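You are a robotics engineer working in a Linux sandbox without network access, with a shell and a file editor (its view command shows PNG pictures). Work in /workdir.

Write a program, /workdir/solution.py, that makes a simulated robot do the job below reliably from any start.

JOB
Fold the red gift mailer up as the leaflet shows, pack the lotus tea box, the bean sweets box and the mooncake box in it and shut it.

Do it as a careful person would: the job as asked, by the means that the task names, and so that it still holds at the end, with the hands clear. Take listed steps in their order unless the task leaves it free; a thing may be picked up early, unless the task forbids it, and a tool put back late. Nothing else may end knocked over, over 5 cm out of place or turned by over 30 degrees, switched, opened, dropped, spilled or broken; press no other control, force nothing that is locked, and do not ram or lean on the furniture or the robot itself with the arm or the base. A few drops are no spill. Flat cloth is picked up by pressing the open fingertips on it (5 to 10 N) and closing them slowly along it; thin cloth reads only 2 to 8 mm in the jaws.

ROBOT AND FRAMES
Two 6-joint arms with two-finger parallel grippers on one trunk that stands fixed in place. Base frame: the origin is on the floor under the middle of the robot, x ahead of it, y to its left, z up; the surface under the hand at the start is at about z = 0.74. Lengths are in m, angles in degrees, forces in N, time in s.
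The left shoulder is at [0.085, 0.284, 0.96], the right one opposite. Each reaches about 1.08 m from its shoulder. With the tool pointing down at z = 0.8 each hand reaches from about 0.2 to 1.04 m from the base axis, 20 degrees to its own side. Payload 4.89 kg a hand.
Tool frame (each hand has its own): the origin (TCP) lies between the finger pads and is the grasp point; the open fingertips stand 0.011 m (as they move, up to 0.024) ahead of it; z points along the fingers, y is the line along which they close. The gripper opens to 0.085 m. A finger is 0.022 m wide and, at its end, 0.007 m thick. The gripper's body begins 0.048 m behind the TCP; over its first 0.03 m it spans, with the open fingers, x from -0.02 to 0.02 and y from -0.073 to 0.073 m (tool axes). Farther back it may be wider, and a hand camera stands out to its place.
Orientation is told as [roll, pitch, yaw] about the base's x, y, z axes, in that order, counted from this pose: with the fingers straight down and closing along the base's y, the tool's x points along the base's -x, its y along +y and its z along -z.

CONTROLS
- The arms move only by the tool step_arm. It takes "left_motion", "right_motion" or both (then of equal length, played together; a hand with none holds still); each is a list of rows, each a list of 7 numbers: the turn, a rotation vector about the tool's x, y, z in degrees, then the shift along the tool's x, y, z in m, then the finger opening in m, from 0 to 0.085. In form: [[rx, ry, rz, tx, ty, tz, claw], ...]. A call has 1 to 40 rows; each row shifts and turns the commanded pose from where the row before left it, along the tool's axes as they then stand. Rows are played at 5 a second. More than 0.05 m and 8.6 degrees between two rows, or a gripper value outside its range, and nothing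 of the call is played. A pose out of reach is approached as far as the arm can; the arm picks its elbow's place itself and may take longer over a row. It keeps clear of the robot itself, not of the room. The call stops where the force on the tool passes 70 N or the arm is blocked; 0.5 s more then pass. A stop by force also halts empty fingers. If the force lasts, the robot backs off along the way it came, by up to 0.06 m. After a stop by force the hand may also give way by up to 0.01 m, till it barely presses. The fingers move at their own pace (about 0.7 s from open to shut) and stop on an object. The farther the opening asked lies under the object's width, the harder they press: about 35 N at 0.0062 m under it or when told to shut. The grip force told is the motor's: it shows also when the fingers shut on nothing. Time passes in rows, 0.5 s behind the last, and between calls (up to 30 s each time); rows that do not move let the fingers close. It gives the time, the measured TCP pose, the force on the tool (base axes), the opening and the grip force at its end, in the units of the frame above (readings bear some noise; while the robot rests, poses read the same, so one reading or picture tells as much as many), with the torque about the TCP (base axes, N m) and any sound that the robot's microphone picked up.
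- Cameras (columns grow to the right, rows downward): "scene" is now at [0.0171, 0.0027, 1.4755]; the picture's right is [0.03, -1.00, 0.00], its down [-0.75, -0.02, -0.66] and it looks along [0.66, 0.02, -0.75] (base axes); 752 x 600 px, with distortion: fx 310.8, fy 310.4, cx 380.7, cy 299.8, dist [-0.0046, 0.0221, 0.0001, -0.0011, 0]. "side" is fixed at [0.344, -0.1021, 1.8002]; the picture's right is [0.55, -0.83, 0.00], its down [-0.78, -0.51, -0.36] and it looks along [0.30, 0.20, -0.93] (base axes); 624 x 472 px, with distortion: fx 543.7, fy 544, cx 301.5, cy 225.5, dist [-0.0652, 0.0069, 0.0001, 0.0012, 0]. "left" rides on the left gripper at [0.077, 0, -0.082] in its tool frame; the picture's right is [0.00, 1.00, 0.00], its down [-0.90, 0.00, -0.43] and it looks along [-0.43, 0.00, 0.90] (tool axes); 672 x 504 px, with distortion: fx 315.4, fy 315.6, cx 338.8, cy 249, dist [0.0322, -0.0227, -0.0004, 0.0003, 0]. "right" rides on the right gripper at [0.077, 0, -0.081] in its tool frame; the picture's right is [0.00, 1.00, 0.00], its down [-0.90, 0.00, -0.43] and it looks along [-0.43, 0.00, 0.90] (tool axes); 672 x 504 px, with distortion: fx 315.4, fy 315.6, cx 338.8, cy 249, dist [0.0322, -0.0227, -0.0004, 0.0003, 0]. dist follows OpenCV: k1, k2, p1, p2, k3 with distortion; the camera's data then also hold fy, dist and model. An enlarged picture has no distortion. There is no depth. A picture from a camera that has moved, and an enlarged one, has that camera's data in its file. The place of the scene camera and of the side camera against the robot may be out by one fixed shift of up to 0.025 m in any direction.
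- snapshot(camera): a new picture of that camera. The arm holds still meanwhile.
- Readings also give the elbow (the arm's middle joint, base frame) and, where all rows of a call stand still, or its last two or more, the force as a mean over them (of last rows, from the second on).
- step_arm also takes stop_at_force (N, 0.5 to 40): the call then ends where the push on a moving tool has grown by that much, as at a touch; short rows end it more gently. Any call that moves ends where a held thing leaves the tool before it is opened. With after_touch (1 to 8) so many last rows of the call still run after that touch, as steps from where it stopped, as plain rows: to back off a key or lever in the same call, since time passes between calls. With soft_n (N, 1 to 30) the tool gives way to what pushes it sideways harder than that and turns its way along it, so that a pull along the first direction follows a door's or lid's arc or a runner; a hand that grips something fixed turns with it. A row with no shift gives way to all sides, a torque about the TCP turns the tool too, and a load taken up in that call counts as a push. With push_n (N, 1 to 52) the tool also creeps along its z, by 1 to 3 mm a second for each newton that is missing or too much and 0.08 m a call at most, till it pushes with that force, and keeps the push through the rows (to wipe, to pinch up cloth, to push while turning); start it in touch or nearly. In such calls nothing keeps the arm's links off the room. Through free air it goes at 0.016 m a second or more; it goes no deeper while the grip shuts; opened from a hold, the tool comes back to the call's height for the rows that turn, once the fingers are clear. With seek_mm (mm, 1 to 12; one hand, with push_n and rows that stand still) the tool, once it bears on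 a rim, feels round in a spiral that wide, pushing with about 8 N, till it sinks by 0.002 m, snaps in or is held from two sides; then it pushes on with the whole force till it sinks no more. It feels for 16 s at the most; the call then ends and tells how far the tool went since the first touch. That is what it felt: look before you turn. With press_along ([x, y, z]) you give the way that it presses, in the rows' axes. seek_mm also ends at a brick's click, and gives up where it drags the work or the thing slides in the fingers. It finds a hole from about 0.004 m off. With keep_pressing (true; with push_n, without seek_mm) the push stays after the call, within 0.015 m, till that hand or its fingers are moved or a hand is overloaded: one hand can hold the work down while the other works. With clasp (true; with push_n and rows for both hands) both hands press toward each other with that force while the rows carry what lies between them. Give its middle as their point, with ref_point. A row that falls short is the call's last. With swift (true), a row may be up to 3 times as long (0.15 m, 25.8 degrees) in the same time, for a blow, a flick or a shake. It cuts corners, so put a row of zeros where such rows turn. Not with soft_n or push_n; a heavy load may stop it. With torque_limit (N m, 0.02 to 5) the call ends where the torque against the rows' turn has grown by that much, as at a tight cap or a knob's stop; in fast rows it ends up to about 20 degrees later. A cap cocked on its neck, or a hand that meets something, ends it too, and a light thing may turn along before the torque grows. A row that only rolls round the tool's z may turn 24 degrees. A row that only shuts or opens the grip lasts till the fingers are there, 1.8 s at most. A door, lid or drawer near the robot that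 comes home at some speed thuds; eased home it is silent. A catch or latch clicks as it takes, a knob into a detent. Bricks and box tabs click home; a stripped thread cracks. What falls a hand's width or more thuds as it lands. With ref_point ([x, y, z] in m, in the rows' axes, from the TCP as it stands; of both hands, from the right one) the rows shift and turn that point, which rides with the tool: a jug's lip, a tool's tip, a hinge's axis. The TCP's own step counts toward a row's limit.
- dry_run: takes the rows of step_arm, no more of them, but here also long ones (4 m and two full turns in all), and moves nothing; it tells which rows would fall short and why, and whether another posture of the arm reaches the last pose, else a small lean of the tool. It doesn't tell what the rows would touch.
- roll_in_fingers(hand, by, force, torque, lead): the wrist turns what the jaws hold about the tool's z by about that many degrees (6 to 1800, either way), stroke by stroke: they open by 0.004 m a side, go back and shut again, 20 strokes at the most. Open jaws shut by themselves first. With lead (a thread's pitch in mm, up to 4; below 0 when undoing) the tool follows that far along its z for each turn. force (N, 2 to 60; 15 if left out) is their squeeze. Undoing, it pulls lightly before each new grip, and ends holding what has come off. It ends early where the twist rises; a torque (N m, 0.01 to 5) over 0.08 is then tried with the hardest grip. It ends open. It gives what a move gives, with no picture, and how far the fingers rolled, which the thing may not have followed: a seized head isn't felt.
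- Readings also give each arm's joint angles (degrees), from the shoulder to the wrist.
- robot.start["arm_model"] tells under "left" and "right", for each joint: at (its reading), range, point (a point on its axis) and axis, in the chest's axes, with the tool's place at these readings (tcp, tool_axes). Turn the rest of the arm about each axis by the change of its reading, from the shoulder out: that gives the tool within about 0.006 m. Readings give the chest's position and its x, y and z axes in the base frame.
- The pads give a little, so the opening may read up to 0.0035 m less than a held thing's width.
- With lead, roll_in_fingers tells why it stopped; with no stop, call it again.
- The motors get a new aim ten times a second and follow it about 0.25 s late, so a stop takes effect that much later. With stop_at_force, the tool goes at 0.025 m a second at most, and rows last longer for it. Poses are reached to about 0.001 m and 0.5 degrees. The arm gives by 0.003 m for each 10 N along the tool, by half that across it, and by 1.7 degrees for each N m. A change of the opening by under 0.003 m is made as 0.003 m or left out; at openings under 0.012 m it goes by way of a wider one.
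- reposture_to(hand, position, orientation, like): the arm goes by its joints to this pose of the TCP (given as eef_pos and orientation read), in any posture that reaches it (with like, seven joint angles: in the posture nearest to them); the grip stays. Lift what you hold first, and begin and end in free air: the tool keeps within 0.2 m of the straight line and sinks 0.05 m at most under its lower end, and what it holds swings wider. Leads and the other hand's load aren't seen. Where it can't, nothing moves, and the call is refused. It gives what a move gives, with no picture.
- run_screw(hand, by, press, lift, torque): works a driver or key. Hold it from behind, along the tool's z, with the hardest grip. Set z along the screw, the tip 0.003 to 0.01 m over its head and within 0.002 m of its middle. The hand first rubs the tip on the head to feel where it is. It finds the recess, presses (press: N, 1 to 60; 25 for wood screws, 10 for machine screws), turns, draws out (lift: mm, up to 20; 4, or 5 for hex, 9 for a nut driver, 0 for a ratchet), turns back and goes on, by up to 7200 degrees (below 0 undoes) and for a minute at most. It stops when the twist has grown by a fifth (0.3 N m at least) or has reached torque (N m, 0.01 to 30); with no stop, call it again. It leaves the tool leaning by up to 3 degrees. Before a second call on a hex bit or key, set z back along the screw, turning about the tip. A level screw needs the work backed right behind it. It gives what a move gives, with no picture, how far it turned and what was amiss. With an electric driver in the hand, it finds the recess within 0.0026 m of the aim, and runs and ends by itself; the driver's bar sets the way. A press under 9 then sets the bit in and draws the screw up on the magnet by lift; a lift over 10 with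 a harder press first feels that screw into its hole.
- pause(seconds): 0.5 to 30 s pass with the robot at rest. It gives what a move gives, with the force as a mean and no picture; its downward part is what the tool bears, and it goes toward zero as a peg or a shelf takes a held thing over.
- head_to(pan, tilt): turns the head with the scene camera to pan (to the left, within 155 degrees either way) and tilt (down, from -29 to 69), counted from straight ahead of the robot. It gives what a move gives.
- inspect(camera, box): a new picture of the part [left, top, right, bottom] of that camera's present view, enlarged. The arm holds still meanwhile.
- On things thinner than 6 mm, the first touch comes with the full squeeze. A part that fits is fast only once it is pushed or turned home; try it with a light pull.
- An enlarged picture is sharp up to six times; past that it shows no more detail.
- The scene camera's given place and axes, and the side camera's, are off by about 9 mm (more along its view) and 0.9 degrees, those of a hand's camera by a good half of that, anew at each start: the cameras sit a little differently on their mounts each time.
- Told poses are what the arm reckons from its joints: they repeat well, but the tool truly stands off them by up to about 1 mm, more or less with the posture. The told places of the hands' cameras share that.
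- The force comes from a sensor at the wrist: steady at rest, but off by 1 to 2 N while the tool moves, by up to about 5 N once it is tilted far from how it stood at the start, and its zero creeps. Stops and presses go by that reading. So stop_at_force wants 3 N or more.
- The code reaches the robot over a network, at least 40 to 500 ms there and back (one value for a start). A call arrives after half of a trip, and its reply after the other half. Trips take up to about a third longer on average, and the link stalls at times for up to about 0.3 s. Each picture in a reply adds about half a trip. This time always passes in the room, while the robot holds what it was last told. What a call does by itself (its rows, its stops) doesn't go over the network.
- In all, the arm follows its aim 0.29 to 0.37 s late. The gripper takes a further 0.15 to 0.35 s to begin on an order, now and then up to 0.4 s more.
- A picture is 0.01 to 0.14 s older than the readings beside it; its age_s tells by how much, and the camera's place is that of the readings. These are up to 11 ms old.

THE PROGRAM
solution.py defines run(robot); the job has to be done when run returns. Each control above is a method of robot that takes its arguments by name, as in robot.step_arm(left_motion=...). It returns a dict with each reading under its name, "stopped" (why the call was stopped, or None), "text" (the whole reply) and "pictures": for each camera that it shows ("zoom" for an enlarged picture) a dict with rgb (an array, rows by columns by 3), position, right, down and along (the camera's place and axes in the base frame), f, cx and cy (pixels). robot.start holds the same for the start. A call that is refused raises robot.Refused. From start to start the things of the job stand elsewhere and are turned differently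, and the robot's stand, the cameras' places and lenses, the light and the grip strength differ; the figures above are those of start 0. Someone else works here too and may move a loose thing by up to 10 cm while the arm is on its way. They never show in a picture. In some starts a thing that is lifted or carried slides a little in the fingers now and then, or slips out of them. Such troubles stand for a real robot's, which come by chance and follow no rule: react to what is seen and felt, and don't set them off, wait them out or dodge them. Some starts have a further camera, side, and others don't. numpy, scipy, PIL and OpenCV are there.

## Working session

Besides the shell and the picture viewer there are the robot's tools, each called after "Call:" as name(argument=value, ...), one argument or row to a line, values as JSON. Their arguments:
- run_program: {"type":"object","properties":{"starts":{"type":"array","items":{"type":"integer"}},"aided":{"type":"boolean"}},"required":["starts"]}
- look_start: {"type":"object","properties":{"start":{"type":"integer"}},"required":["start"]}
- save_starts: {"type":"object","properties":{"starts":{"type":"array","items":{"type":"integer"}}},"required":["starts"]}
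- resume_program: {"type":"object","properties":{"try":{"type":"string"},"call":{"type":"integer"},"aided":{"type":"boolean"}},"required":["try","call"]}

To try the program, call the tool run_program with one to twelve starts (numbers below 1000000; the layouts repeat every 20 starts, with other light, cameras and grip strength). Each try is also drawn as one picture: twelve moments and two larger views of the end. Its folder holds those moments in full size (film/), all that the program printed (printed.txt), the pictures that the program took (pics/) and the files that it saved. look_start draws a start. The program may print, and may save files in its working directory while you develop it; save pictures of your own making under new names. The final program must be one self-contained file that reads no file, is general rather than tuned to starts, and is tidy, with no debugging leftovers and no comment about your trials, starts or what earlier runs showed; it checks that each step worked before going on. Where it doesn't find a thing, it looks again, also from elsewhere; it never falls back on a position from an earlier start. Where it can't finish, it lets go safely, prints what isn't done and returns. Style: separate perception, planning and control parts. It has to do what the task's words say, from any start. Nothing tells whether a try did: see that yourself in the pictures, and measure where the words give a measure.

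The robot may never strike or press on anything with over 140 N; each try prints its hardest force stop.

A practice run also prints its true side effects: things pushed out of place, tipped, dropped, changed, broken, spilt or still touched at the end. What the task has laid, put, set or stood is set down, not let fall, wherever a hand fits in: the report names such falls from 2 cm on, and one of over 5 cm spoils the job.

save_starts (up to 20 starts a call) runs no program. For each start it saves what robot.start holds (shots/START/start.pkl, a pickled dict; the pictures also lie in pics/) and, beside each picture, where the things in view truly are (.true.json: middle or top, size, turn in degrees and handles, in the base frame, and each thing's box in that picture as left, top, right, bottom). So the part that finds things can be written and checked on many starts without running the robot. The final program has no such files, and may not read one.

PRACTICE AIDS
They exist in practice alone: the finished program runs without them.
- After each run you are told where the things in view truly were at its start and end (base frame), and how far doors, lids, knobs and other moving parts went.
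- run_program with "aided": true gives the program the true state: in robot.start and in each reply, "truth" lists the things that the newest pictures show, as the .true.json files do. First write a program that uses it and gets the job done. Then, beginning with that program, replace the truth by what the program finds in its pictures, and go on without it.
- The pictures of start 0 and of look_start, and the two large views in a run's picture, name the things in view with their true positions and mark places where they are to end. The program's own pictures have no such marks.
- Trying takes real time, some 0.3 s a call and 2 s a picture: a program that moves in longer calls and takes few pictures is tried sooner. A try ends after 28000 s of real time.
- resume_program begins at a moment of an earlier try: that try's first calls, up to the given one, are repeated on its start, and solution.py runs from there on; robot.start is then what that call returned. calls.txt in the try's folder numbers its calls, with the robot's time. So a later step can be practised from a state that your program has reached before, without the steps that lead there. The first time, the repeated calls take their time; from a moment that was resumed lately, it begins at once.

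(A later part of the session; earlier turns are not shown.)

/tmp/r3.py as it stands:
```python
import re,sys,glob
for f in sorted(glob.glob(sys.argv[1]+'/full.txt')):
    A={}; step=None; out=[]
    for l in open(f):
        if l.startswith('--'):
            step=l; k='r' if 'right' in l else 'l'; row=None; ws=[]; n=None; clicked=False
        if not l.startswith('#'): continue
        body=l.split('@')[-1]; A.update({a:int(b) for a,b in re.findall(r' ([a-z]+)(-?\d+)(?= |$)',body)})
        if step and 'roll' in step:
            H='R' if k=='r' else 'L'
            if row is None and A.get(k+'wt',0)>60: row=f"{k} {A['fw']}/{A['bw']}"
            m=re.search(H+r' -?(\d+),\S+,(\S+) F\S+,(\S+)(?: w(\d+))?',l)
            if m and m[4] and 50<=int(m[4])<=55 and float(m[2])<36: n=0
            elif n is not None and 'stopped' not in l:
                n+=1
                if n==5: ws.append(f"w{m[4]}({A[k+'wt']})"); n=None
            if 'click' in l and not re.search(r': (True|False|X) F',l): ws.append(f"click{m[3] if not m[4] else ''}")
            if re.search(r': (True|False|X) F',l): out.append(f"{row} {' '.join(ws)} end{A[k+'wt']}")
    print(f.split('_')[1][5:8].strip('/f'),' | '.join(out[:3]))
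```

Call:
run_program(
  starts=[66,67,68,69,70,71,73,74],
  aided=true,
)

```text
start 66: the program ran to its end; ended at 402 s after 213 calls; force stops 0; side effects: none; picture: runs/029_start66/film.png
truly, at the start (base frame, m): red gift mailer middle [0.651, 0.149, 0.741], turned -30.0 degrees; lotus tea box middle [0.636, -0.16, 0.75], turned 8.0 degrees; red gift mailer inside top [0.653, 0.152, 0.743], turned -30.0 degrees; bean sweets box middle [0.749, 0.554, 0.749], turned -145.0 degrees; mooncake box middle [0.603, 0.485, 0.751], turned 74.0 degrees; red gift mailer right front ear middle [0.708, 0.016, 0.741], turned to -0.0 degrees (shut 90.0, open 0.0); red gift mailer front wall middle [0.607, 0.073, 0.741], turned to 0.0 degrees (shut 90.0, open 0.0); red gift mailer right outer wall middle [0.759, 0.086, 0.741], turned to -0.0 degrees (shut 90.0, open 0.0); red gift mailer right wall top middle [0.79, 0.069, 0.741], turned to 0.0 degrees (shut 90.0, open 0.0); red gift mailer left lid wing middle [0.647, 0.353, 0.741], turned to 0.0 degrees (shut 90.0, open 0.0); red gift mailer right inner wall middle [0.819, 0.052, 0.741], turned to 0.0 degrees (shut 90.0, open 0.0); red gift mailer left front ear middle [0.508, 0.131, 0.741], turned to -0.0 degrees (shut 90.0, open 0.0); red gift mailer left back ear middle [0.595, 0.281, 0.741], turned to 0.0 degrees (shut 90.0, open 0.0); red gift mailer tuck flap middle [0.779, 0.372, 0.741], turned to -0.0 degrees (shut 90.0, open 0.0); red gift mailer lid middle [0.738, 0.3, 0.741], turned to -0.0 degrees (shut 90.0, open 0.0); red gift mailer right back ear middle [0.794, 0.166, 0.741], turned to 0.0 degrees (shut 90.0, open 0.0)
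truly, at the end (base frame, m): red gift mailer middle [0.585, -0.002, 0.741], turned -91.0 degrees; lotus tea box middle [0.728, -0.381, 0.75], turned -90.0 degrees; red gift mailer inside top [0.589, -0.002, 0.743], turned -91.0 degrees; bean sweets box middle [0.749, 0.554, 0.749], turned -145.0 degrees; mooncake box middle [0.603, 0.485, 0.751], turned 74.0 degrees; red gift mailer right lid wing middle [0.643, -0.108, 0.86], turned to -0.0 degrees (shut 90.0, open 0.0); red gift mailer left lid wing middle [0.645, 0.102, 0.86], turned to 0.1 degrees (shut 90.0, open 0.0); red gift mailer right wall top middle [0.584, -0.092, 0.805], turned to 83.0 degrees (shut 90.0, open 0.0); red gift mailer left wall top middle [0.585, 0.088, 0.805], turned to 81.5 degrees (shut 90.0, open 0.0); red gift mailer right front ear middle [0.552, -0.092, 0.772], turned to 89.5 degrees (shut 90.0, open 0.0); red gift mailer left front ear middle [0.554, 0.088, 0.772], turned to 89.5 degrees (shut 90.0, open 0.0); red gift mailer right outer wall middle [0.584, -0.096, 0.773], turned to 89.6 degrees (shut 90.0, open 0.0); red gift mailer left outer wall middle [0.585, 0.091, 0.773], turned to 89.6 degrees (shut 90.0, open 0.0); red gift mailer right inner wall middle [0.584, -0.089, 0.774], turned to 96.3 degrees (shut 90.0, open 0.0); red gift mailer left inner wall middle [0.585, 0.084, 0.775], turned to 97.8 degrees (shut 90.0, open 0.0); red gift mailer right back ear middle [0.615, -0.093, 0.772], turned to 89.5 degrees (shut 90.0, open 0.0)
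truly, parts that move: red gift mailer right front ear turns from 90 (shut) to 0 (open) degrees: -0 at the start, -5.3 to 146.2 on the way, 89.5 at the end; red gift mailer front wall turns from 90 (shut) to 0 (open) degrees: 0 at the start, -3.8 to 137.5 on the way, 87.8 at the end; red gift mailer right outer wall turns from 90 (shut) to 0 (open) degrees: -0 at the start, -0 to 90.4 on the way, 89.6 at the end; red gift mailer right wall top turns from 90 (shut) to 0 (open) degrees: 0 at the start, 0 to 99.4 on the way, 83 at the end; red gift mailer left lid wing turns from 90 (shut) to 0 (open) degrees: 0 at the start, 0 to 0.1 on the way, 0.1 at the end; red gift mailer right inner wall turns from 90 (shut) to 0 (open) degrees: 0 at the start, 0 to 108.4 on the way, 96.3 at the end; red gift mailer left front ear turns from 90 (shut) to 0 (open) degrees: -0 at the start, -5.3 to 149 on the way, 89.5 at the end; red gift mailer left back ear turns from 90 (shut) to 0 (open) degrees: 0 at the start, -3.2 to 144.8 on the way, 89.5 at the end

start 67: the program ran to its end; ended at 437 s after 205 calls; force stops 0; side effects: none; picture: runs/029_start67/film.png
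truly, at the start (base frame, m): red gift mailer middle [0.576, 0.024, 0.741], turned -36.0 degrees; lotus tea box middle [0.538, -0.237, 0.75], turned -128.0 degrees; red gift mailer inside top [0.578, 0.027, 0.743], turned -36.0 degrees; bean sweets box middle [0.803, 0.432, 0.749], turned 106.0 degrees; mooncake box middle [0.582, 0.359, 0.751], turned 10.0 degrees; red gift mailer front wall middle [0.524, -0.047, 0.741], turned to 0.0 degrees (shut 90.0, open 0.0); red gift mailer right front ear middle [0.618, -0.114, 0.741], turned to -0.0 degrees (shut 90.0, open 0.0); red gift mailer right outer wall middle [0.677, -0.05, 0.741], turned to -0.0 degrees (shut 90.0, open 0.0); red gift mailer right wall top middle [0.705, -0.07, 0.741], turned to 0.0 degrees (shut 90.0, open 0.0); red gift mailer left front ear middle [0.432, 0.021, 0.741], turned to -0.0 degrees (shut 90.0, open 0.0); red gift mailer right inner wall middle [0.733, -0.09, 0.741], turned to 0.0 degrees (shut 90.0, open 0.0); red gift mailer back wall middle [0.628, 0.095, 0.741], turned to -0.0 degrees (shut 90.0, open 0.0); red gift mailer left outer wall middle [0.475, 0.097, 0.741], turned to -0.0 degrees (shut 90.0, open 0.0); red gift mailer right back ear middle [0.72, 0.026, 0.741], turned to 0.0 degrees (shut 90.0, open 0.0); red gift mailer left wall top middle [0.447, 0.118, 0.741], turned to -0.0 degrees (shut 90.0, open 0.0); red gift mailer left lid wing middle [0.594, 0.227, 0.741], turned to 0.0 degrees (shut 90.0, open 0.0)
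truly, at the end (base frame, m): red gift mailer middle [0.586, -0.003, 0.741], turned -90.0 degrees; lotus tea box middle [0.527, -0.38, 0.75], turned -90.0 degrees; red gift mailer inside top [0.59, -0.003, 0.743], turned -90.0 degrees; bean sweets box middle [0.803, 0.432, 0.749], turned 106.0 degrees; mooncake box middle [0.583, 0.324, 0.751], turned 9.0 degrees; red gift mailer left lid wing middle [0.644, 0.103, 0.86], turned to 0.0 degrees (shut 90.0, open 0.0); red gift mailer right lid wing middle [0.646, -0.107, 0.86], turned to -0.1 degrees (shut 90.0, open 0.0); red gift mailer right wall top middle [0.586, -0.093, 0.805], turned to 84.1 degrees (shut 90.0, open 0.0); red gift mailer left wall top middle [0.585, 0.088, 0.805], turned to 83.7 degrees (shut 90.0, open 0.0); red gift mailer right front ear middle [0.554, -0.093, 0.772], turned to 89.5 degrees (shut 90.0, open 0.0); red gift mailer left front ear middle [0.553, 0.087, 0.772], turned to 89.5 degrees (shut 90.0, open 0.0); red gift mailer right outer wall middle [0.586, -0.096, 0.773], turned to 89.6 degrees (shut 90.0, open 0.0); red gift mailer left outer wall middle [0.585, 0.091, 0.773], turned to 89.6 degrees (shut 90.0, open 0.0); red gift mailer right inner wall middle [0.586, -0.089, 0.774], turned to 95.2 degrees (shut 90.0, open 0.0); red gift mailer left inner wall middle [0.585, 0.084, 0.774], turned to 95.6 degrees (shut 90.0, open 0.0); red gift mailer right back ear middle [0.618, -0.092, 0.772], turned to 89.5 degrees (shut 90.0, open 0.0)
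truly, parts that move: red gift mailer front wall turns from 90 (shut) to 0 (open) degrees: 0 at the start, -3.9 to 137.7 on the way, 88.1 at the end; red gift mailer right front ear turns from 90 (shut) to 0 (open) degrees: -0 at the start, -5.7 to 148.8 on the way, 89.5 at the end; red gift mailer right outer wall turns from 90 (shut) to 0 (open) degrees: -0 at the start, -0 to 90.4 on the way, 89.6 at the end; red gift mailer right wall top turns from 90 (shut) to 0 (open) degrees: 0 at the start, 0 to 99.3 on the way, 84.1 at the end; red gift mailer left front ear turns from 90 (shut) to 0 (open) degrees: -0 at the start, -5.7 to 147.4 on the way, 89.5 at the end; red gift mailer right inner wall turns from 90 (shut) to 0 (open) degrees: 0 at the start, 0 to 109.6 on the way, 95.2 at the end; red gift mailer back wall turns from 90 (shut) to 0 (open) degrees: -0 at the start, -0 to 88.3 on the way, 88 at the end; red gift mailer left outer wall turns from 90 (shut) to 0 (open) degrees: -0 at the start, -0.1 to 90.4 on the way, 89.6 at the end

start 68: the program ran to its end; ended at 443 s after 240 calls; force stops 0; side effects: none; picture: runs/029_start68/film.png
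truly, at the start (base frame, m): red gift mailer middle [0.548, 0.038, 0.741], turned -95.0 degrees; lotus tea box middle [0.397, -0.178, 0.75], turned 135.0 degrees; red gift mailer inside top [0.552, 0.038, 0.743], turned -95.0 degrees; bean sweets box middle [0.648, 0.404, 0.749], turned 139.0 degrees; mooncake box middle [0.668, 0.252, 0.751], turned -30.0 degrees; red gift mailer right wall top middle [0.534, -0.121, 0.741], turned to 0.0 degrees (shut 90.0, open 0.0); red gift mailer right outer wall middle [0.537, -0.087, 0.741], turned to -0.0 degrees (shut 90.0, open 0.0); red gift mailer right inner wall middle [0.53, -0.155, 0.741], turned to 0.0 degrees (shut 90.0, open 0.0); red gift mailer right back ear middle [0.624, -0.084, 0.741], turned to 0.0 degrees (shut 90.0, open 0.0); red gift mailer right front ear middle [0.451, -0.069, 0.741], turned to -0.0 degrees (shut 90.0, open 0.0); red gift mailer left inner wall middle [0.566, 0.231, 0.741], turned to 0.0 degrees (shut 90.0, open 0.0); red gift mailer right lid wing middle [0.713, -0.083, 0.741], turned to 0.0 degrees (shut 90.0, open 0.0); red gift mailer left wall top middle [0.563, 0.197, 0.741], turned to 0.0 degrees (shut 90.0, open 0.0); red gift mailer back wall middle [0.636, 0.03, 0.741], turned to -0.0 degrees (shut 90.0, open 0.0); red gift mailer front wall middle [0.461, 0.046, 0.741], turned to 0.0 degrees (shut 90.0, open 0.0); red gift mailer left back ear middle [0.645, 0.145, 0.741], turned to 0.0 degrees (shut 90.0, open 0.0)
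truly, at the end (base frame, m): red gift mailer middle [0.592, 0.002, 0.741], turned -90.0 degrees; lotus tea box middle [0.434, -0.379, 0.75], turned 90.0 degrees; red gift mailer inside top [0.596, 0.002, 0.743], turned -90.0 degrees; bean sweets box middle [0.648, 0.404, 0.749], turned 139.0 degrees; mooncake box middle [0.511, 0.401, 0.751], turned 0.0 degrees; red gift mailer left lid wing middle [0.651, 0.107, 0.86], turned to 0.0 degrees (shut 90.0, open 0.0); red gift mailer right lid wing middle [0.652, -0.104, 0.86], turned to -0.5 degrees (shut 90.0, open 0.0); red gift mailer right wall top middle [0.592, -0.088, 0.805], turned to 82.2 degrees (shut 90.0, open 0.0); red gift mailer left wall top middle [0.592, 0.092, 0.805], turned to 81.3 degrees (shut 90.0, open 0.0); red gift mailer right front ear middle [0.561, -0.088, 0.772], turned to 89.5 degrees (shut 90.0, open 0.0); red gift mailer left front ear middle [0.56, 0.092, 0.772], turned to 89.5 degrees (shut 90.0, open 0.0); red gift mailer right outer wall middle [0.592, -0.092, 0.773], turned to 89.6 degrees (shut 90.0, open 0.0); red gift mailer left outer wall middle [0.592, 0.095, 0.773], turned to 89.6 degrees (shut 90.0, open 0.0); red gift mailer right inner wall middle [0.592, -0.085, 0.774], turned to 97.0 degrees (shut 90.0, open 0.0); red gift mailer left inner wall middle [0.592, 0.088, 0.775], turned to 98.0 degrees (shut 90.0, open 0.0); red gift mailer right back ear middle [0.624, -0.088, 0.772], turned to 89.5 degrees (shut 90.0, open 0.0)
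truly, parts that move: red gift mailer right wall top turns from 90 (shut) to 0 (open) degrees: 0 at the start, 0 to 99.3 on the way, 82.2 at the end; red gift mailer right outer wall turns from 90 (shut) to 0 (open) degrees: -0 at the start, -0 to 90.4 on the way, 89.6 at the end; red gift mailer right inner wall turns from 90 (shut) to 0 (open) degrees: 0 at the start, 0 to 108.5 on the way, 97 at the end; red gift mailer right back ear turns from 90 (shut) to 0 (open) degrees: 0 at the start, -1.2 to 143.5 on the way, 89.5 at the end; red gift mailer right front ear turns from 90 (shut) to 0 (open) degrees: -0 at the start, -6.3 to 150.6 on the way, 89.5 at the end; red gift mailer left inner wall turns from 90 (shut) to 0 (open) degrees: 0 at the start, 0 to 109.4 on the way, 98 at the end; red gift mailer right lid wing turns from 90 (shut) to 0 (open) degrees: 0 at the start, -0.5 to 0 on the way, -0.5 at the end; red gift mailer left wall top turns from 90 (shut) to 0 (open) degrees: 0 at the start, 0 to 98.7 on the way, 81.3 at the end

start 69: the program ran to its end; ended at 432 s after 217 calls; force stops 0; side effects: none; picture: runs/029_start69/film.png
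truly, at the start (base frame, m): red gift mailer middle [0.578, -0.109, 0.741], turned -71.0 degrees; lotus tea box middle [0.623, -0.437, 0.75], turned -76.0 degrees; red gift mailer inside top [0.582, -0.107, 0.743], turned -71.0 degrees; bean sweets box middle [0.78, 0.143, 0.749], turned -135.0 degrees; mooncake box middle [0.586, 0.177, 0.751], turned 30.0 degrees; red gift mailer right front ear middle [0.533, -0.245, 0.741], turned to -0.0 degrees (shut 90.0, open 0.0); red gift mailer left inner wall middle [0.516, 0.075, 0.741], turned to 0.0 degrees (shut 90.0, open 0.0); red gift mailer left wall top middle [0.527, 0.043, 0.741], turned to 0.0 degrees (shut 90.0, open 0.0); red gift mailer front wall middle [0.495, -0.137, 0.741], turned to 0.0 degrees (shut 90.0, open 0.0); red gift mailer right outer wall middle [0.618, -0.227, 0.741], turned to -0.0 degrees (shut 90.0, open 0.0); red gift mailer left outer wall middle [0.538, 0.01, 0.741], turned to -0.0 degrees (shut 90.0, open 0.0); red gift mailer right wall top middle [0.629, -0.26, 0.741], turned to 0.0 degrees (shut 90.0, open 0.0); red gift mailer left back ear middle [0.623, 0.028, 0.741], turned to 0.0 degrees (shut 90.0, open 0.0); red gift mailer right inner wall middle [0.64, -0.292, 0.741], turned to 0.0 degrees (shut 90.0, open 0.0); red gift mailer left front ear middle [0.459, -0.027, 0.741], turned to -0.0 degrees (shut 90.0, open 0.0); red gift mailer left lid wing middle [0.71, 0.047, 0.741], turned to 0.0 degrees (shut 90.0, open 0.0)
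truly, at the end (base frame, m): red gift mailer middle [0.586, -0.003, 0.741], turned -91.0 degrees; lotus tea box middle [0.623, -0.437, 0.75], turned -76.0 degrees; red gift mailer inside top [0.59, -0.004, 0.743], turned -91.0 degrees; bean sweets box middle [0.774, 0.378, 0.749], turned -90.0 degrees; mooncake box middle [0.532, 0.38, 0.751], turned 0.0 degrees; red gift mailer right lid wing middle [0.643, -0.109, 0.86], turned to 0.0 degrees (shut 90.0, open 0.0); red gift mailer left lid wing middle [0.645, 0.101, 0.86], turned to 0.0 degrees (shut 90.0, open 0.0); red gift mailer right wall top middle [0.585, -0.094, 0.805], turned to 81.6 degrees (shut 90.0, open 0.0); red gift mailer left wall top middle [0.586, 0.087, 0.805], turned to 81.3 degrees (shut 90.0, open 0.0); red gift mailer left front ear middle [0.554, 0.087, 0.772], turned to 89.5 degrees (shut 90.0, open 0.0); red gift mailer right front ear middle [0.553, -0.093, 0.772], turned to 89.5 degrees (shut 90.0, open 0.0); red gift mailer right outer wall middle [0.585, -0.097, 0.773], turned to 89.6 degrees (shut 90.0, open 0.0); red gift mailer left outer wall middle [0.586, 0.09, 0.773], turned to 89.6 degrees (shut 90.0, open 0.0); red gift mailer right inner wall middle [0.585, -0.09, 0.775], turned to 97.7 degrees (shut 90.0, open 0.0); red gift mailer left inner wall middle [0.586, 0.083, 0.775], turned to 98.0 degrees (shut 90.0, open 0.0); red gift mailer right back ear middle [0.617, -0.094, 0.772], turned to 89.5 degrees (shut 90.0, open 0.0)
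truly, parts that move: red gift mailer right front ear turns from 90 (shut) to 0 (open) degrees: -0 at the start, -4.2 to 147.7 on the way, 89.5 at the end; red gift mailer left inner wall turns from 90 (shut) to 0 (open) degrees: 0 at the start, 0 to 109 on the way, 98 at the end; red gift mailer left wall top turns from 90 (shut) to 0 (open) degrees: 0 at the start, 0 to 99.3 on the way, 81.3 at the end; red gift mailer front wall turns from 90 (shut) to 0 (open) degrees: 0 at the start, -4.1 to 136.8 on the way, 88.4 at the end; red gift mailer right outer wall turns from 90 (shut) to 0 (open) degrees: -0 at the start, -0 to 90.4 on the way, 89.6 at the end; red gift mailer left outer wall turns from 90 (shut) to 0 (open) degrees: -0 at the start, -0.1 to 90.4 on the way, 89.6 at the end; red gift mailer right wall top turns from 90 (shut) to 0 (open) degrees: 0 at the start, 0 to 99.1 on the way, 81.6 at the end; red gift mailer left back ear turns from 90 (shut) to 0 (open) degrees: 0 at the start, -2.9 to 142.7 on the way, 89.5 at the end

start 70: the program ran to its end; ended at 425 s after 239 calls; force stops 0; side effects: none; picture: runs/029_start70/film.png
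truly, at the start (base frame, m): red gift mailer middle [0.65, -0.084, 0.741], turned 23.0 degrees; lotus tea box middle [0.451, -0.419, 0.75], turned 146.0 degrees; red gift mailer inside top [0.649, -0.08, 0.743], turned 23.0 degrees; bean sweets box middle [0.556, 0.32, 0.749], turned 0.0 degrees; mooncake box middle [0.771, 0.249, 0.751], turned -81.0 degrees; red gift mailer left front ear middle [0.579, -0.209, 0.741], turned to -0.0 degrees (shut 90.0, open 0.0); red gift mailer left wall top middle [0.503, -0.147, 0.741], turned to 0.0 degrees (shut 90.0, open 0.0); red gift mailer left outer wall middle [0.535, -0.133, 0.741], turned to -0.0 degrees (shut 90.0, open 0.0); red gift mailer left inner wall middle [0.472, -0.16, 0.741], turned to 0.0 degrees (shut 90.0, open 0.0); red gift mailer front wall middle [0.685, -0.164, 0.741], turned to 0.0 degrees (shut 90.0, open 0.0); red gift mailer left back ear middle [0.51, -0.05, 0.741], turned to 0.0 degrees (shut 90.0, open 0.0); red gift mailer right lid wing middle [0.678, 0.118, 0.741], turned to 0.0 degrees (shut 90.0, open 0.0); red gift mailer tuck flap middle [0.549, 0.152, 0.741], turned to -0.0 degrees (shut 90.0, open 0.0); red gift mailer right front ear middle [0.79, -0.118, 0.741], turned to -0.0 degrees (shut 90.0, open 0.0); red gift mailer back wall middle [0.615, -0.003, 0.741], turned to -0.0 degrees (shut 90.0, open 0.0); red gift mailer lid middle [0.581, 0.076, 0.741], turned to -0.0 degrees (shut 90.0, open 0.0)
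truly, at the end (base frame, m): red gift mailer middle [0.588, -0.001, 0.741], turned -91.0 degrees; lotus tea box middle [0.451, -0.419, 0.75], turned 146.0 degrees; red gift mailer inside top [0.592, -0.001, 0.743], turned -91.0 degrees; bean sweets box middle [0.523, 0.399, 0.749], turned 90.0 degrees; mooncake box middle [0.761, 0.379, 0.751], turned -90.0 degrees; red gift mailer right lid wing middle [0.646, -0.107, 0.86], turned to -0.2 degrees (shut 90.0, open 0.0); red gift mailer left lid wing middle [0.649, 0.104, 0.86], turned to 0.1 degrees (shut 90.0, open 0.0); red gift mailer right wall top middle [0.587, -0.091, 0.805], turned to 82.7 degrees (shut 90.0, open 0.0); red gift mailer left wall top middle [0.59, 0.09, 0.805], turned to 81.9 degrees (shut 90.0, open 0.0); red gift mailer left front ear middle [0.558, 0.09, 0.772], turned to 89.5 degrees (shut 90.0, open 0.0); red gift mailer right front ear middle [0.555, -0.09, 0.772], turned to 89.5 degrees (shut 90.0, open 0.0); red gift mailer right outer wall middle [0.587, -0.094, 0.773], turned to 89.6 degrees (shut 90.0, open 0.0); red gift mailer left outer wall middle [0.59, 0.093, 0.773], turned to 89.6 degrees (shut 90.0, open 0.0); red gift mailer right inner wall middle [0.587, -0.087, 0.774], turned to 96.6 degrees (shut 90.0, open 0.0); red gift mailer left inner wall middle [0.59, 0.086, 0.774], turned to 97.4 degrees (shut 90.0, open 0.0); red gift mailer right back ear middle [0.619, -0.091, 0.772], turned to 89.5 degrees (shut 90.0, open 0.0)
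truly, parts that move: red gift mailer left front ear turns from 90 (shut) to 0 (open) degrees: -0 at the start, -4.5 to 148.5 on the way, 89.5 at the end; red gift mailer left wall top turns from 90 (shut) to 0 (open) degrees: 0 at the start, 0 to 99.1 on the way, 81.9 at the end; red gift mailer left outer wall turns from 90 (shut) to 0 (open) degrees: -0 at the start, -0.1 to 90.4 on the way, 89.6 at the end; red gift mailer left inner wall turns from 90 (shut) to 0 (open) degrees: 0 at the start, 0 to 109.4 on the way, 97.4 at the end; red gift mailer front wall turns from 90 (shut) to 0 (open) degrees: 0 at the start, -4.2 to 137 on the way, 88 at the end; red gift mailer left back ear turns from 90 (shut) to 0 (open) degrees: 0 at the start, -2.9 to 143.9 on the way, 89.5 at the end; red gift mailer right lid wing turns from 90 (shut) to 0 (open) degrees: 0 at the start, -0.2 to 0.1 on the way, -0.2 at the end; red gift mailer tuck flap turns from 90 (shut) to 0 (open) degrees: -0 at the start, -0 to 1.8 on the way, 1.4 at the end

start 71: the program ran to its end; ended at 474 s after 242 calls; force stops 0; side effects: none; picture: runs/029_start71/film.png
truly, at the start (base frame, m): red gift mailer middle [0.667, -0.017, 0.741], turned 135.0 degrees; lotus tea box middle [0.58, -0.418, 0.75], turned -64.0 degrees; red gift mailer inside top [0.664, -0.02, 0.743], turned 135.0 degrees; bean sweets box middle [0.654, 0.218, 0.749], turned 159.0 degrees; mooncake box middle [0.502, 0.283, 0.751], turned -100.0 degrees; red gift mailer lid middle [0.543, -0.14, 0.741], turned to -0.0 degrees (shut 90.0, open 0.0); red gift mailer tuck flap middle [0.485, -0.199, 0.741], turned to -0.0 degrees (shut 90.0, open 0.0); red gift mailer left lid wing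 middle [0.618, -0.215, 0.741], turned to 0.0 degrees (shut 90.0, open 0.0); red gift mailer back wall middle [0.604, -0.079, 0.741], turned to -0.0 degrees (shut 90.0, open 0.0); red gift mailer right lid wing middle [0.469, -0.066, 0.741], turned to 0.0 degrees (shut 90.0, open 0.0); red gift mailer left back ear middle [0.687, -0.16, 0.741], turned to 0.0 degrees (shut 90.0, open 0.0); red gift mailer right back ear middle [0.524, 0.003, 0.741], turned to 0.0 degrees (shut 90.0, open 0.0); red gift mailer left outer wall middle [0.755, -0.106, 0.741], turned to -0.0 degrees (shut 90.0, open 0.0); red gift mailer right outer wall middle [0.578, 0.071, 0.741], turned to -0.0 degrees (shut 90.0, open 0.0); red gift mailer left wall top middle [0.78, -0.13, 0.741], turned to 0.0 degrees (shut 90.0, open 0.0); red gift mailer right wall top middle [0.554, 0.096, 0.741], turned to 0.0 degrees (shut 90.0, open 0.0)
truly, at the end (base frame, m): red gift mailer middle [0.587, -0.001, 0.741], turned -91.0 degrees; lotus tea box middle [0.58, -0.418, 0.75], turned -64.0 degrees; red gift mailer inside top [0.591, -0.001, 0.743], turned -91.0 degrees; bean sweets box middle [0.732, 0.379, 0.749], turned 90.0 degrees; mooncake box middle [0.532, 0.379, 0.751], turned -90.0 degrees; red gift mailer right lid wing middle [0.646, -0.107, 0.86], turned to 0.0 degrees (shut 90.0, open 0.0); red gift mailer left lid wing middle [0.648, 0.104, 0.86], turned to 0.1 degrees (shut 90.0, open 0.0); red gift mailer right wall top middle [0.586, -0.091, 0.805], turned to 82.4 degrees (shut 90.0, open 0.0); red gift mailer left wall top middle [0.588, 0.09, 0.805], turned to 82.2 degrees (shut 90.0, open 0.0); red gift mailer right front ear middle [0.554, -0.09, 0.772], turned to 89.5 degrees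 (shut 90.0, open 0.0); red gift mailer left front ear middle [0.556, 0.09, 0.772], turned to 89.5 degrees (shut 90.0, open 0.0); red gift mailer right outer wall middle [0.586, -0.094, 0.773], turned to 89.6 degrees (shut 90.0, open 0.0); red gift mailer left outer wall middle [0.588, 0.093, 0.773], turned to 89.6 degrees (shut 90.0, open 0.0); red gift mailer right inner wall middle [0.586, -0.087, 0.774], turned to 96.8 degrees (shut 90.0, open 0.0); red gift mailer left inner wall middle [0.588, 0.086, 0.774], turned to 97.1 degrees (shut 90.0, open 0.0); red gift mailer right back ear middle [0.618, -0.091, 0.772], turned to 89.5 degrees (shut 90.0, open 0.0)
truly, parts that move: red gift mailer lid turns from 90 (shut) to 0 (open) degrees: -0 at the start, -1.7 to 13.2 on the way, -1.3 at the end; red gift mailer tuck flap turns from 90 (shut) to 0 (open) degrees: -0 at the start, -0 to 1.8 on the way, 1.4 at the end; red gift mailer left lid wing turns from 90 (shut) to 0 (open) degrees: 0 at the start, 0 to 0.1 on the way, 0.1 at the end; red gift mailer back wall turns from 90 (shut) to 0 (open) degrees: -0 at the start, -0 to 88.2 on the way, 88 at the end; red gift mailer right lid wing turns from 90 (shut) to 0 (open) degrees: 0 at the start, 0 to 0.2 on the way, 0 at the end; red gift mailer left back ear turns from 90 (shut) to 0 (open) degrees: 0 at the start, -3.1 to 141.4 on the way, 89.5 at the end; red gift mailer right back ear turns from 90 (shut) to 0 (open) degrees: 0 at the start, -1.2 to 141.6 on the way, 89.5 at the end; red gift mailer left outer wall turns from 90 (shut) to 0 (open) degrees: -0 at the start, -0 to 90.4 on the way, 89.6 at the end

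start 73: the program ran to its end; ended at 429 s after 226 calls; force stops 0; side effects: none; picture: runs/029_start73/film.png
truly, at the start (base frame, m): red gift mailer middle [0.569, -0.084, 0.741], turned -55.0 degrees; lotus tea box middle [0.563, -0.375, 0.75], turned 67.0 degrees; red gift mailer inside top [0.573, -0.082, 0.743], turned -55.0 degrees; bean sweets box middle [0.635, 0.251, 0.749], turned -69.0 degrees; mooncake box middle [0.49, 0.248, 0.751], turned 4.0 degrees; red gift mailer left lid wing middle [0.652, 0.102, 0.741], turned to 0.0 degrees (shut 90.0, open 0.0); red gift mailer left back ear middle [0.574, 0.059, 0.741], turned to 0.0 degrees (shut 90.0, open 0.0); red gift mailer right front ear middle [0.565, -0.228, 0.741], turned to -0.0 degrees (shut 90.0, open 0.0); red gift mailer right outer wall middle [0.641, -0.187, 0.741], turned to -0.0 degrees (shut 90.0, open 0.0); red gift mailer right wall top middle [0.661, -0.215, 0.741], turned to 0.0 degrees (shut 90.0, open 0.0); red gift mailer right inner wall middle [0.681, -0.243, 0.741], turned to 0.0 degrees (shut 90.0, open 0.0); red gift mailer left inner wall middle [0.458, 0.074, 0.741], turned to 0.0 degrees (shut 90.0, open 0.0); red gift mailer left wall top middle [0.477, 0.046, 0.741], turned to 0.0 degrees (shut 90.0, open 0.0); red gift mailer lid middle [0.712, 0.016, 0.741], turned to -0.0 degrees (shut 90.0, open 0.0); red gift mailer left outer wall middle [0.497, 0.018, 0.741], turned to -0.0 degrees (shut 90.0, open 0.0); red gift mailer front wall middle [0.498, -0.135, 0.741], turned to 0.0 degrees (shut 90.0, open 0.0)
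truly, at the end (base frame, m): red gift mailer middle [0.588, -0.003, 0.741], turned -91.0 degrees; lotus tea box middle [0.563, -0.375, 0.75], turned 67.0 degrees; red gift mailer inside top [0.592, -0.003, 0.743], turned -91.0 degrees; bean sweets box middle [0.682, 0.379, 0.749], turned -89.0 degrees; mooncake box middle [0.482, 0.38, 0.751], turned 0.0 degrees; red gift mailer right lid wing middle [0.646, -0.109, 0.86], turned to -0.3 degrees (shut 90.0, open 0.0); red gift mailer left lid wing middle [0.648, 0.101, 0.86], turned to 0.0 degrees (shut 90.0, open 0.0); red gift mailer right wall top middle [0.587, -0.094, 0.805], turned to 83.3 degrees (shut 90.0, open 0.0); red gift mailer left wall top middle [0.589, 0.087, 0.805], turned to 81.6 degrees (shut 90.0, open 0.0); red gift mailer right front ear middle [0.555, -0.093, 0.772], turned to 89.5 degrees (shut 90.0, open 0.0); red gift mailer left front ear middle [0.557, 0.087, 0.772], turned to 89.5 degrees (shut 90.0, open 0.0); red gift mailer right outer wall middle [0.587, -0.097, 0.773], turned to 89.6 degrees (shut 90.0, open 0.0); red gift mailer left outer wall middle [0.589, 0.09, 0.773], turned to 89.6 degrees (shut 90.0, open 0.0); red gift mailer right inner wall middle [0.587, -0.09, 0.774], turned to 96.0 degrees (shut 90.0, open 0.0); red gift mailer left inner wall middle [0.589, 0.083, 0.775], turned to 97.7 degrees (shut 90.0, open 0.0); red gift mailer right back ear middle [0.619, -0.094, 0.772], turned to 89.5 degrees (shut 90.0, open 0.0)
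truly, parts that move: red gift mailer left lid wing turns from 90 (shut) to 0 (open) degrees: 0 at the start, 0 to 0 on the way, 0 at the end; red gift mailer left back ear turns from 90 (shut) to 0 (open) degrees: 0 at the start, -3 to 143.7 on the way, 89.5 at the end; red gift mailer right front ear turns from 90 (shut) to 0 (open) degrees: -0 at the start, -5.4 to 145.8 on the way, 89.5 at the end; red gift mailer right outer wall turns from 90 (shut) to 0 (open) degrees: -0 at the start, -0 to 90.4 on the way, 89.6 at the end; red gift mailer right wall top turns from 90 (shut) to 0 (open) degrees: 0 at the start, 0 to 98.5 on the way, 83.3 at the end; red gift mailer right inner wall turns from 90 (shut) to 0 (open) degrees: 0 at the start, 0 to 110 on the way, 96 at the end; red gift mailer left inner wall turns from 90 (shut) to 0 (open) degrees: 0 at the start, 0 to 108.3 on the way, 97.7 at the end; red gift mailer left wall top turns from 90 (shut) to 0 (open) degrees: 0 at the start, 0 to 98.8 on the way, 81.6 at the end

start 74: the program ran to its end; ended at 439 s after 217 calls; force stops 0; side effects: none; picture: runs/029_start74/film.png
truly, at the start (base frame, m): red gift mailer middle [0.574, -0.089, 0.741], turned -63.0 degrees; lotus tea box middle [0.578, -0.427, 0.75], turned -126.0 degrees; red gift mailer inside top [0.578, -0.087, 0.743], turned -63.0 degrees; bean sweets box middle [0.584, 0.165, 0.749], turned -10.0 degrees; mooncake box middle [0.581, 0.36, 0.751], turned -95.0 degrees; red gift mailer right inner wall middle [0.663, -0.261, 0.741], turned to 0.0 degrees (shut 90.0, open 0.0); red gift mailer right wall top middle [0.648, -0.231, 0.741], turned to 0.0 degrees (shut 90.0, open 0.0); red gift mailer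 right outer wall middle [0.632, -0.2, 0.741], turned to -0.0 degrees (shut 90.0, open 0.0); red gift mailer right front ear middle [0.55, -0.231, 0.741], turned to -0.0 degrees (shut 90.0, open 0.0); red gift mailer right back ear middle [0.704, -0.151, 0.742], turned to 0.0 degrees (shut 90.0, open 0.0); red gift mailer front wall middle [0.496, -0.129, 0.741], turned to 0.0 degrees (shut 90.0, open 0.0); red gift mailer right lid wing middle [0.778, -0.102, 0.741], turned to 0.0 degrees (shut 90.0, open 0.0); red gift mailer back wall middle [0.652, -0.048, 0.741], turned to -0.0 degrees (shut 90.0, open 0.0); red gift mailer left lid wing middle [0.681, 0.085, 0.741], turned to 0.0 degrees (shut 90.0, open 0.0); red gift mailer left inner wall middle [0.484, 0.083, 0.741], turned to 0.0 degrees (shut 90.0, open 0.0); red gift mailer left back ear middle [0.598, 0.053, 0.741], turned to 0.0 degrees (shut 90.0, open 0.0)
truly, at the end (base frame, m): red gift mailer middle [0.593, -0.004, 0.741], turned -91.0 degrees; lotus tea box middle [0.578, -0.427, 0.75], turned -126.0 degrees; red gift mailer inside top [0.597, -0.004, 0.743], turned -91.0 degrees; bean sweets box middle [0.713, 0.377, 0.749], turned 91.0 degrees; mooncake box middle [0.581, 0.327, 0.751], turned -95.0 degrees; red gift mailer right lid wing middle [0.651, -0.11, 0.86], turned to -0.3 degrees (shut 90.0, open 0.0); red gift mailer left lid wing middle [0.655, 0.101, 0.86], turned to 0.0 degrees (shut 90.0, open 0.0); red gift mailer right wall top middle [0.592, -0.094, 0.805], turned to 83.6 degrees (shut 90.0, open 0.0); red gift mailer left wall top middle [0.595, 0.087, 0.805], turned to 81.9 degrees (shut 90.0, open 0.0); red gift mailer left front ear middle [0.563, 0.087, 0.772], turned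 to 89.5 degrees (shut 90.0, open 0.0); red gift mailer right front ear middle [0.56, -0.093, 0.772], turned to 89.5 degrees (shut 90.0, open 0.0); red gift mailer right outer wall middle [0.592, -0.097, 0.773], turned to 89.6 degrees (shut 90.0, open 0.0); red gift mailer left outer wall middle [0.595, 0.09, 0.773], turned to 89.6 degrees (shut 90.0, open 0.0); red gift mailer right inner wall middle [0.592, -0.09, 0.774], turned to 95.7 degrees (shut 90.0, open 0.0); red gift mailer left inner wall middle [0.595, 0.083, 0.774], turned to 97.4 degrees (shut 90.0, open 0.0); red gift mailer right back ear middle [0.624, -0.094, 0.772], turned to 89.5 degrees (shut 90.0, open 0.0)
truly, parts that move: red gift mailer right inner wall turns from 90 (shut) to 0 (open) degrees: 0 at the start, 0 to 109.2 on the way, 95.7 at the end; red gift mailer right wall top turns from 90 (shut) to 0 (open) degrees: 0 at the start, 0 to 99.5 on the way, 83.6 at the end; red gift mailer right outer wall turns from 90 (shut) to 0 (open) degrees: -0 at the start, -0 to 90.4 on the way, 89.6 at the end; red gift mailer right front ear turns from 90 (shut) to 0 (open) degrees: -0 at the start, -5.8 to 146.6 on the way, 89.5 at the end; red gift mailer right back ear turns from 90 (shut) to 0 (open) degrees: 0 at the start, -1.2 to 142.5 on the way, 89.5 at the end; red gift mailer front wall turns from 90 (shut) to 0 (open) degrees: 0 at the start, -3.8 to 137.7 on the way, 88.4 at the end; red gift mailer right lid wing turns from 90 (shut) to 0 (open) degrees: 0 at the start, -0.3 to 0 on the way, -0.3 at the end; red gift mailer back wall turns from 90 (shut) to 0 (open) degrees: -0 at the start, -0 to 89 on the way, 88.7 at the end
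```

```bash
cd /workdir; python3 /tmp/r3.py 'runs/029_*'; for d in runs/029_*; do echo "== $d $(tail -1 $d/log.txt)"; grep -v ": True\|calib\|^left to\|^end" $d/log.txt | cut -c1-125 | head -5; done
```

```text
66 r 87/88 w13(72) w14(77) click14 end83 | l 88/88 w15(78) w10(70) click14 end82
67 r 88/87 w17(84) w12(70) click14 end84 | l 88/88 w16(81) w10(69) click14 end84
== runs/029_start66 end -1.4 1.5
== runs/029_start67 end -1.2 1.5
== runs/029_start68 end -1.1 1.3
#134 t249 right wall ove: X F6 @593,1,-90 bw79 fw80 
Could not roll the right wall over its ears: a hand does not bear on the mailer
== runs/029_start69 end -0.0 1.4
== runs/029_start70 end -1.3 1.4
== runs/029_start71 end -1.3 1.4
  box moon [502. 288. 740.] -9 (52, 52, 22) err [0.5 4.9]
== runs/029_start73 end -0.5 1.4
  box moon [493. 252. 740.] 94 (52, 52, 22) err [2.8 4. ]
#127 t244 right wall ove: X F6 @589,0,-90 fw82 bw80 
Could not roll the right wall over its ears: a hand does not bear on the mailer
== runs/029_start74 end -1.2 1.5Traceback (most recent call last):
  File "/tmp/r3.py", line 18, in <module>
    if re.search(r': (True|False|X) F',l): out.append(f"{row} {' '.join(ws)} end{A[k+'wt']}")
                                                                                 ~^^^^^^^^
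KeyError: 'rwt'
```

```bash
cd /workdir; sed -i "s/end{A\[k+'wt'\]}/end{A.get(k+'wt')}/" /tmp/r3.py; python3 /tmp/r3.py 'runs/029_*'; for s in 66 67 68 69 70 71 73 74; do echo == $s; awk '/^-- roll the right/{c++; n=0} c>=1 && n++<11' runs/029_start$s/full.txt | cut -c1-130 | grep -v "^--" | head -$([ $s = 68 -o $s = 73 ] && echo 22 || echo 10); done
```

```text
66 r 87/88 w13(72) w14(77) click14 end83 | l 88/88 w15(78) w10(70) click14 end82
67 r 88/87 w17(84) w12(70) click14 end84 | l 88/88 w16(81) w10(69) click14 end84
68 None  endNone | r 87/88 w15(79) w10(70) click14 end82 | l 87/88 w16(82) w13(72) w10(69) click13 end81
69 r 87/86 w16(81) w14(70) click8 end81 | l 88/88 w15(76) w12(70) click13 end81
70 r 88/88 w16(80) w10(69) click13 end81 | l 88/88 w14(74) w9(71) click14 end82
71 r 88/87 w17(85) w14(75) w15(70) click12 end82 | l 89/88 w16(80) w12(71) click12 end82
73 None  endNone | r 86/86 w16(81) w14(78) click end83 | l 88/86 w13(72) w9(72) click13 end82
74 r 89/89 w16(79) w13(72) w14(70) click12 end83 | l 88/89 w14(74) w11(70) click14 end82
== 66
#121 t232 R 95,2,69.3 F-0,-1,-0 w42 @584,0,-90 
#122 t233 R 94,2,59.7 F2,-2,5 w42 @584,0,-90 
#123 t234 R 94,2,59.0 F1,-1,7 w42 @584,0,-90 fw77 bw76
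#124 t235 R 94,2,57.7 F1,-0,7 w42 @584,0,-90 fw79
#125 t237 R 95,2,55.0 F1,-1,6 w35 @584,0,-90 fw82 bw82
#126 t238 R 95,1,52.9 F1,-1,5 w30 @584,0,-90 fw85 bw85
#127 t240 R 95,-0,52.0 F0,-1,7 w25 @584,0,-90 
#128 t242 R 95,-0,51.3 F1,-0,7 w22 @584,0,-90 fw87 lid-2 bw88
#129 t245 L -89,8,15.7 F-1,-0,1 w30 | R 95,-0,51.2 F1,-1,7 w22 @584,0,-90 
#130 t247 L -89,8,16.0 F-2,-0,0 w3 | R 95,-0,51.2 F1,-1,6 w22 @584,0,-90 lfe90 lbe90
== 67
#111 t243 R 95,1,69.2 F0,-0,0 w42 @585,0,-89 
#112 t245 R 95,0,59.8 F0,0,6 w42 @585,0,-89 bw75
#113 t246 R 95,1,58.9 F0,-0,6 w42 @585,0,-89 
#114 t247 R 95,0,57.0 F-0,0,6 w44 @585,0,-89 fw80 bw79
#115 t249 R 95,-1,55.1 F0,0,5 w37 @585,0,-89 fw83 bw82
#116 t251 R 95,-1,53.3 F-0,0,5 w31 @585,0,-89 fw86 bw85
#117 t253 R 95,-2,52.0 F0,-0,6 w26 @585,0,-89 bw87 lid-1
#118 t255 R 95,-3,51.3 F0,-0,6 w21 @585,0,-89 fw88
#119 t258 L -90,8,15.4 F0,-0,-0 w30 | R 95,-2,51.2 F-0,-0,6 w21 @585,0,-89 
#120 t261 L -90,8,15.0 F-0,-0,0 w3 | R 95,-3,51.2 F0,0,6 w21 @585,0,-89 lfe90 lbe90
== 68
#131 t246 R 94,0,69.6 F-0,-0,0 w42 @593,1,-90 
#132 t248 R 94,1,60.0 F1,-0,5 w42 @593,1,-90 
#133 t248 R 94,1,59.1 F0,-0,6 w42 @593,1,-90 bw77 fw78
#134 t249 R 94,1,56.9 F0,-0,5 w42 @593,1,-90 bw79 fw80
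#134 t249 right wall ove: X F6 @593,1,-90 bw79 fw80 
Could not roll the right wall over its ears: a hand does not bear on the mailer
#135 t251 R 94,1,56.5 F1,-0,5 w43 @593,1,-90 
#136 t259 R 95,-0,169.8 F-0,0,-0 w54 @593,1,-90 bw72 fw73
#137 t263  @593,1,-90 
  look True 0.76 [-0.2 -0.2] -0.1 
#140 t268 R 94,-0,69.3 F0,-0,0 w42 @593,1,-90 
#141 t269 R 94,1,60.8 F1,-0,6 w42 @593,1,-90 
#142 t270 R 94,0,59.4 F1,0,6 w42 @593,1,-90 bw75 fw75
#143 t271 R 94,1,58.0 F0,0,6 w43 @593,1,-90 fw77
#144 t273 R 94,-0,56.1 F1,0,4 w36 @593,1,-90 bw80 fw80
#145 t274 R 94,-1,54.4 F1,0,5 w30 @593,1,-90 bw83 fw83
#146 t276 R 94,-2,53.0 F1,0,5 w26 @593,1,-90 bw85
#147 t277 R 94,-3,50.7 F1,0,5 w22 @593,1,-90 bw88 fw87 lid-1
#148 t280 L -90,7,16.1 F0,-0,0 w30 | R 94,-3,50.7 F0,-0,5 w22 @593,1,-90 
#149 t283 L -90,6,16.3 F2,-1,1 w3 | R 94,-3,50.6 F1,0,4 w22 @593,1,-90 lbe89 lfe89
== 69
#124 t254 R 94,0,69.8 F-0,0,1 w42 @586,-1,-90 
#125 t256 R 94,-0,59.4 F-0,1,4 w42 @586,-1,-90 
#126 t257 R 94,0,59.0 F-0,-0,7 w42 @586,-1,-90 
#127 t258 R 94,0,57.1 F-0,-0,6 w43 @586,-1,-90 fw78
#128 t260 R 94,-1,54.1 F-0,-1,6 w32 @586,-1,-90 fw83 bw82
#129 t261 R 95,-1,53.2 F-0,-1,7 w30 @586,-1,-90 
#130 t263 R 94,-2,51.0 F-0,0,5 w23 @586,-1,-90 fw87 bw86
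#131 t264 R 94,-3,50.1 F1,1,5 w21 @586,-1,-90 
#132 t268 L -90,6,15.7 F0,2,-1 w30 | R 94,-3,49.9 F0,0,5 w20 @586,-1,-90 
#133 t270 L -90,6,16.0 F-0,2,-1 w3 | R 94,-3,49.9 F0,1,5 w20 @586,-1,-90 lbe90 lfe90
== 70
#147 t264 R 94,-0,70.6 F-1,-0,-0 w42 @587,0,-90 
#148 t266 R 94,0,60.1 F0,-2,3 w42 @587,0,-90 
#149 t266 R 94,1,58.9 F-0,-0,6 w42 @587,0,-90 fw77 bw75
#150 t267 R 94,1,57.1 F-0,-1,5 w42 @587,0,-90 fw79 bw78
#151 t269 R 94,0,54.7 F0,-0,4 w35 @587,0,-90 fw83 bw82
#152 t270 R 94,-1,53.4 F0,0,6 w30 @587,0,-90 fw85 bw84
#153 t272 R 94,-2,51.9 F0,-0,6 w25 @587,0,-90 bw86
#154 t273 R 94,-2,51.0 F0,-0,6 w22 @587,0,-90 fw88 bw88 lid-1
#155 t277 L -90,8,15.3 F0,-1,1 w30 | R 94,-2,50.9 F-0,0,5 w22 @587,0,-90 
#156 t279 L -90,8,15.9 F1,-1,0 w3 | R 93,-2,50.9 F-0,-0,5 w22 @587,0,-90 lfe89 lbe89
== 71
#144 t283 R 94,-0,69.9 F-0,-0,-0 w42 @586,-1,-90 
#145 t285 R 94,0,60.1 F1,-0,6 w42 @586,-1,-90 
#146 t287 R 94,0,58.3 F1,0,5 w43 @586,-1,-90 bw76 fw78
#147 t288 R 93,1,57.0 F1,0,6 w44 @586,-1,-90 bw78 fw81
#148 t290 R 93,-1,54.8 F0,0,5 w35 @586,-1,-90 bw82 fw84
#149 t291 R 93,-2,53.3 F1,-0,6 w31 @586,-1,-90 bw85
#150 t293 R 93,-2,51.9 F0,-0,5 w26 @586,-1,-90 bw87 fw88
#151 t295 R 93,-3,50.7 F0,-0,6 w22 @586,-1,-90 lid-2
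#152 t298 L -91,8,16.1 F1,0,-0 w30 | R 93,-3,50.7 F-0,0,6 w22 @586,-1,-90 
#153 t300 L -91,8,16.5 F1,0,-0 w3 | R 93,-3,50.6 F0,-0,5 w22 @586,-1,-90 lbe90 lfe90
== 73
#124 t240 R 94,1,69.6 F-0,1,0 w42 @589,0,-90 
#125 t242 R 94,1,59.5 F-0,-0,4 w42 @589,0,-90 
#126 t243 R 94,1,58.0 F-0,1,6 w43 @589,0,-90 fw78 bw76
#127 t244 R 95,1,55.0 F-0,1,5 w40 @589,0,-90 fw82 bw80
#127 t244 right wall ove: X F6 @589,0,-90 fw82 bw80 
Could not roll the right wall over its ears: a hand does not bear on the mailer
#128 t246 R 95,1,56.1 F0,1,5 w43 @589,0,-90 
#129 t250 R 95,1,170.0 F-1,0,-0 w53 @589,0,-90 fw73 bw71
#130 t254  @589,0,-90 
  look True 0.72 [ 0.4 -1. ] -0.6 
#133 t259 R 94,0,69.5 F-0,-0,0 w42 @589,0,-90 
#134 t260 R 95,1,59.7 F1,1,6 w42 @589,0,-90 bw73
#135 t261 R 94,1,58.9 F1,1,7 w42 @589,0,-90 fw76
#136 t262 R 94,1,57.6 F0,1,6 w43 @589,0,-90 bw76
#137 t264 R 94,-0,55.0 F1,1,4 w33 @589,0,-90 fw81 bw81
#138 t265 R 94,-1,53.5 F0,1,6 w30 @589,0,-90 fw83 bw83
#139 t266 R 94,-2,51.7 F0,0,5 w23 @589,0,-90 fw86 bw86
#140 t268 R 94,-2,50.3 F0,1,4 w21 @589,0,-90 
#141 t272 L -89,7,16.5 F0,0,-0 w30 | R 94,-2,50.6 F1,1,4 w21 @589,0,-90 
#142 t275 L -89,7,16.0 F-1,0,-0 w3 | R 94,-2,50.6 F1,1,4 w21 @589,0,-90 lbe91 lfe91
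== 74
#118 t251 R 95,1,69.2 F0,-0,0 w42 @592,0,-90 
#119 t253 R 95,1,59.4 F0,-0,5 w42 @592,0,-90 
#120 t254 R 95,2,58.1 F0,0,6 w42 @592,0,-90 fw78 bw76
#121 t255 R 95,1,56.7 F1,0,6 w43 @592,0,-90 bw78
#122 t256 R 96,0,54.4 F0,-0,5 w37 @592,0,-90 fw83 bw82
#123 t258 R 96,-1,53.0 F1,0,5 w31 @592,0,-90 fw85 bw85
#124 t260 R 95,-2,51.6 F1,0,6 w26 @592,0,-90 bw87 lid-1
#125 t261 R 96,-2,49.8 F1,-0,7 w22 @592,0,-90 fw89 bw89 lid-4
#126 t265 L -88,8,16.4 F-1,-2,1 w30 | R 96,-2,49.8 F1,-1,7 w22 @592,0,-90 
#127 t267 L -89,8,16.1 F-5,0,2 w3 | R 95,-2,49.8 F2,-0,7 w22 @592,-1,-90 lbe91 lfe91
```

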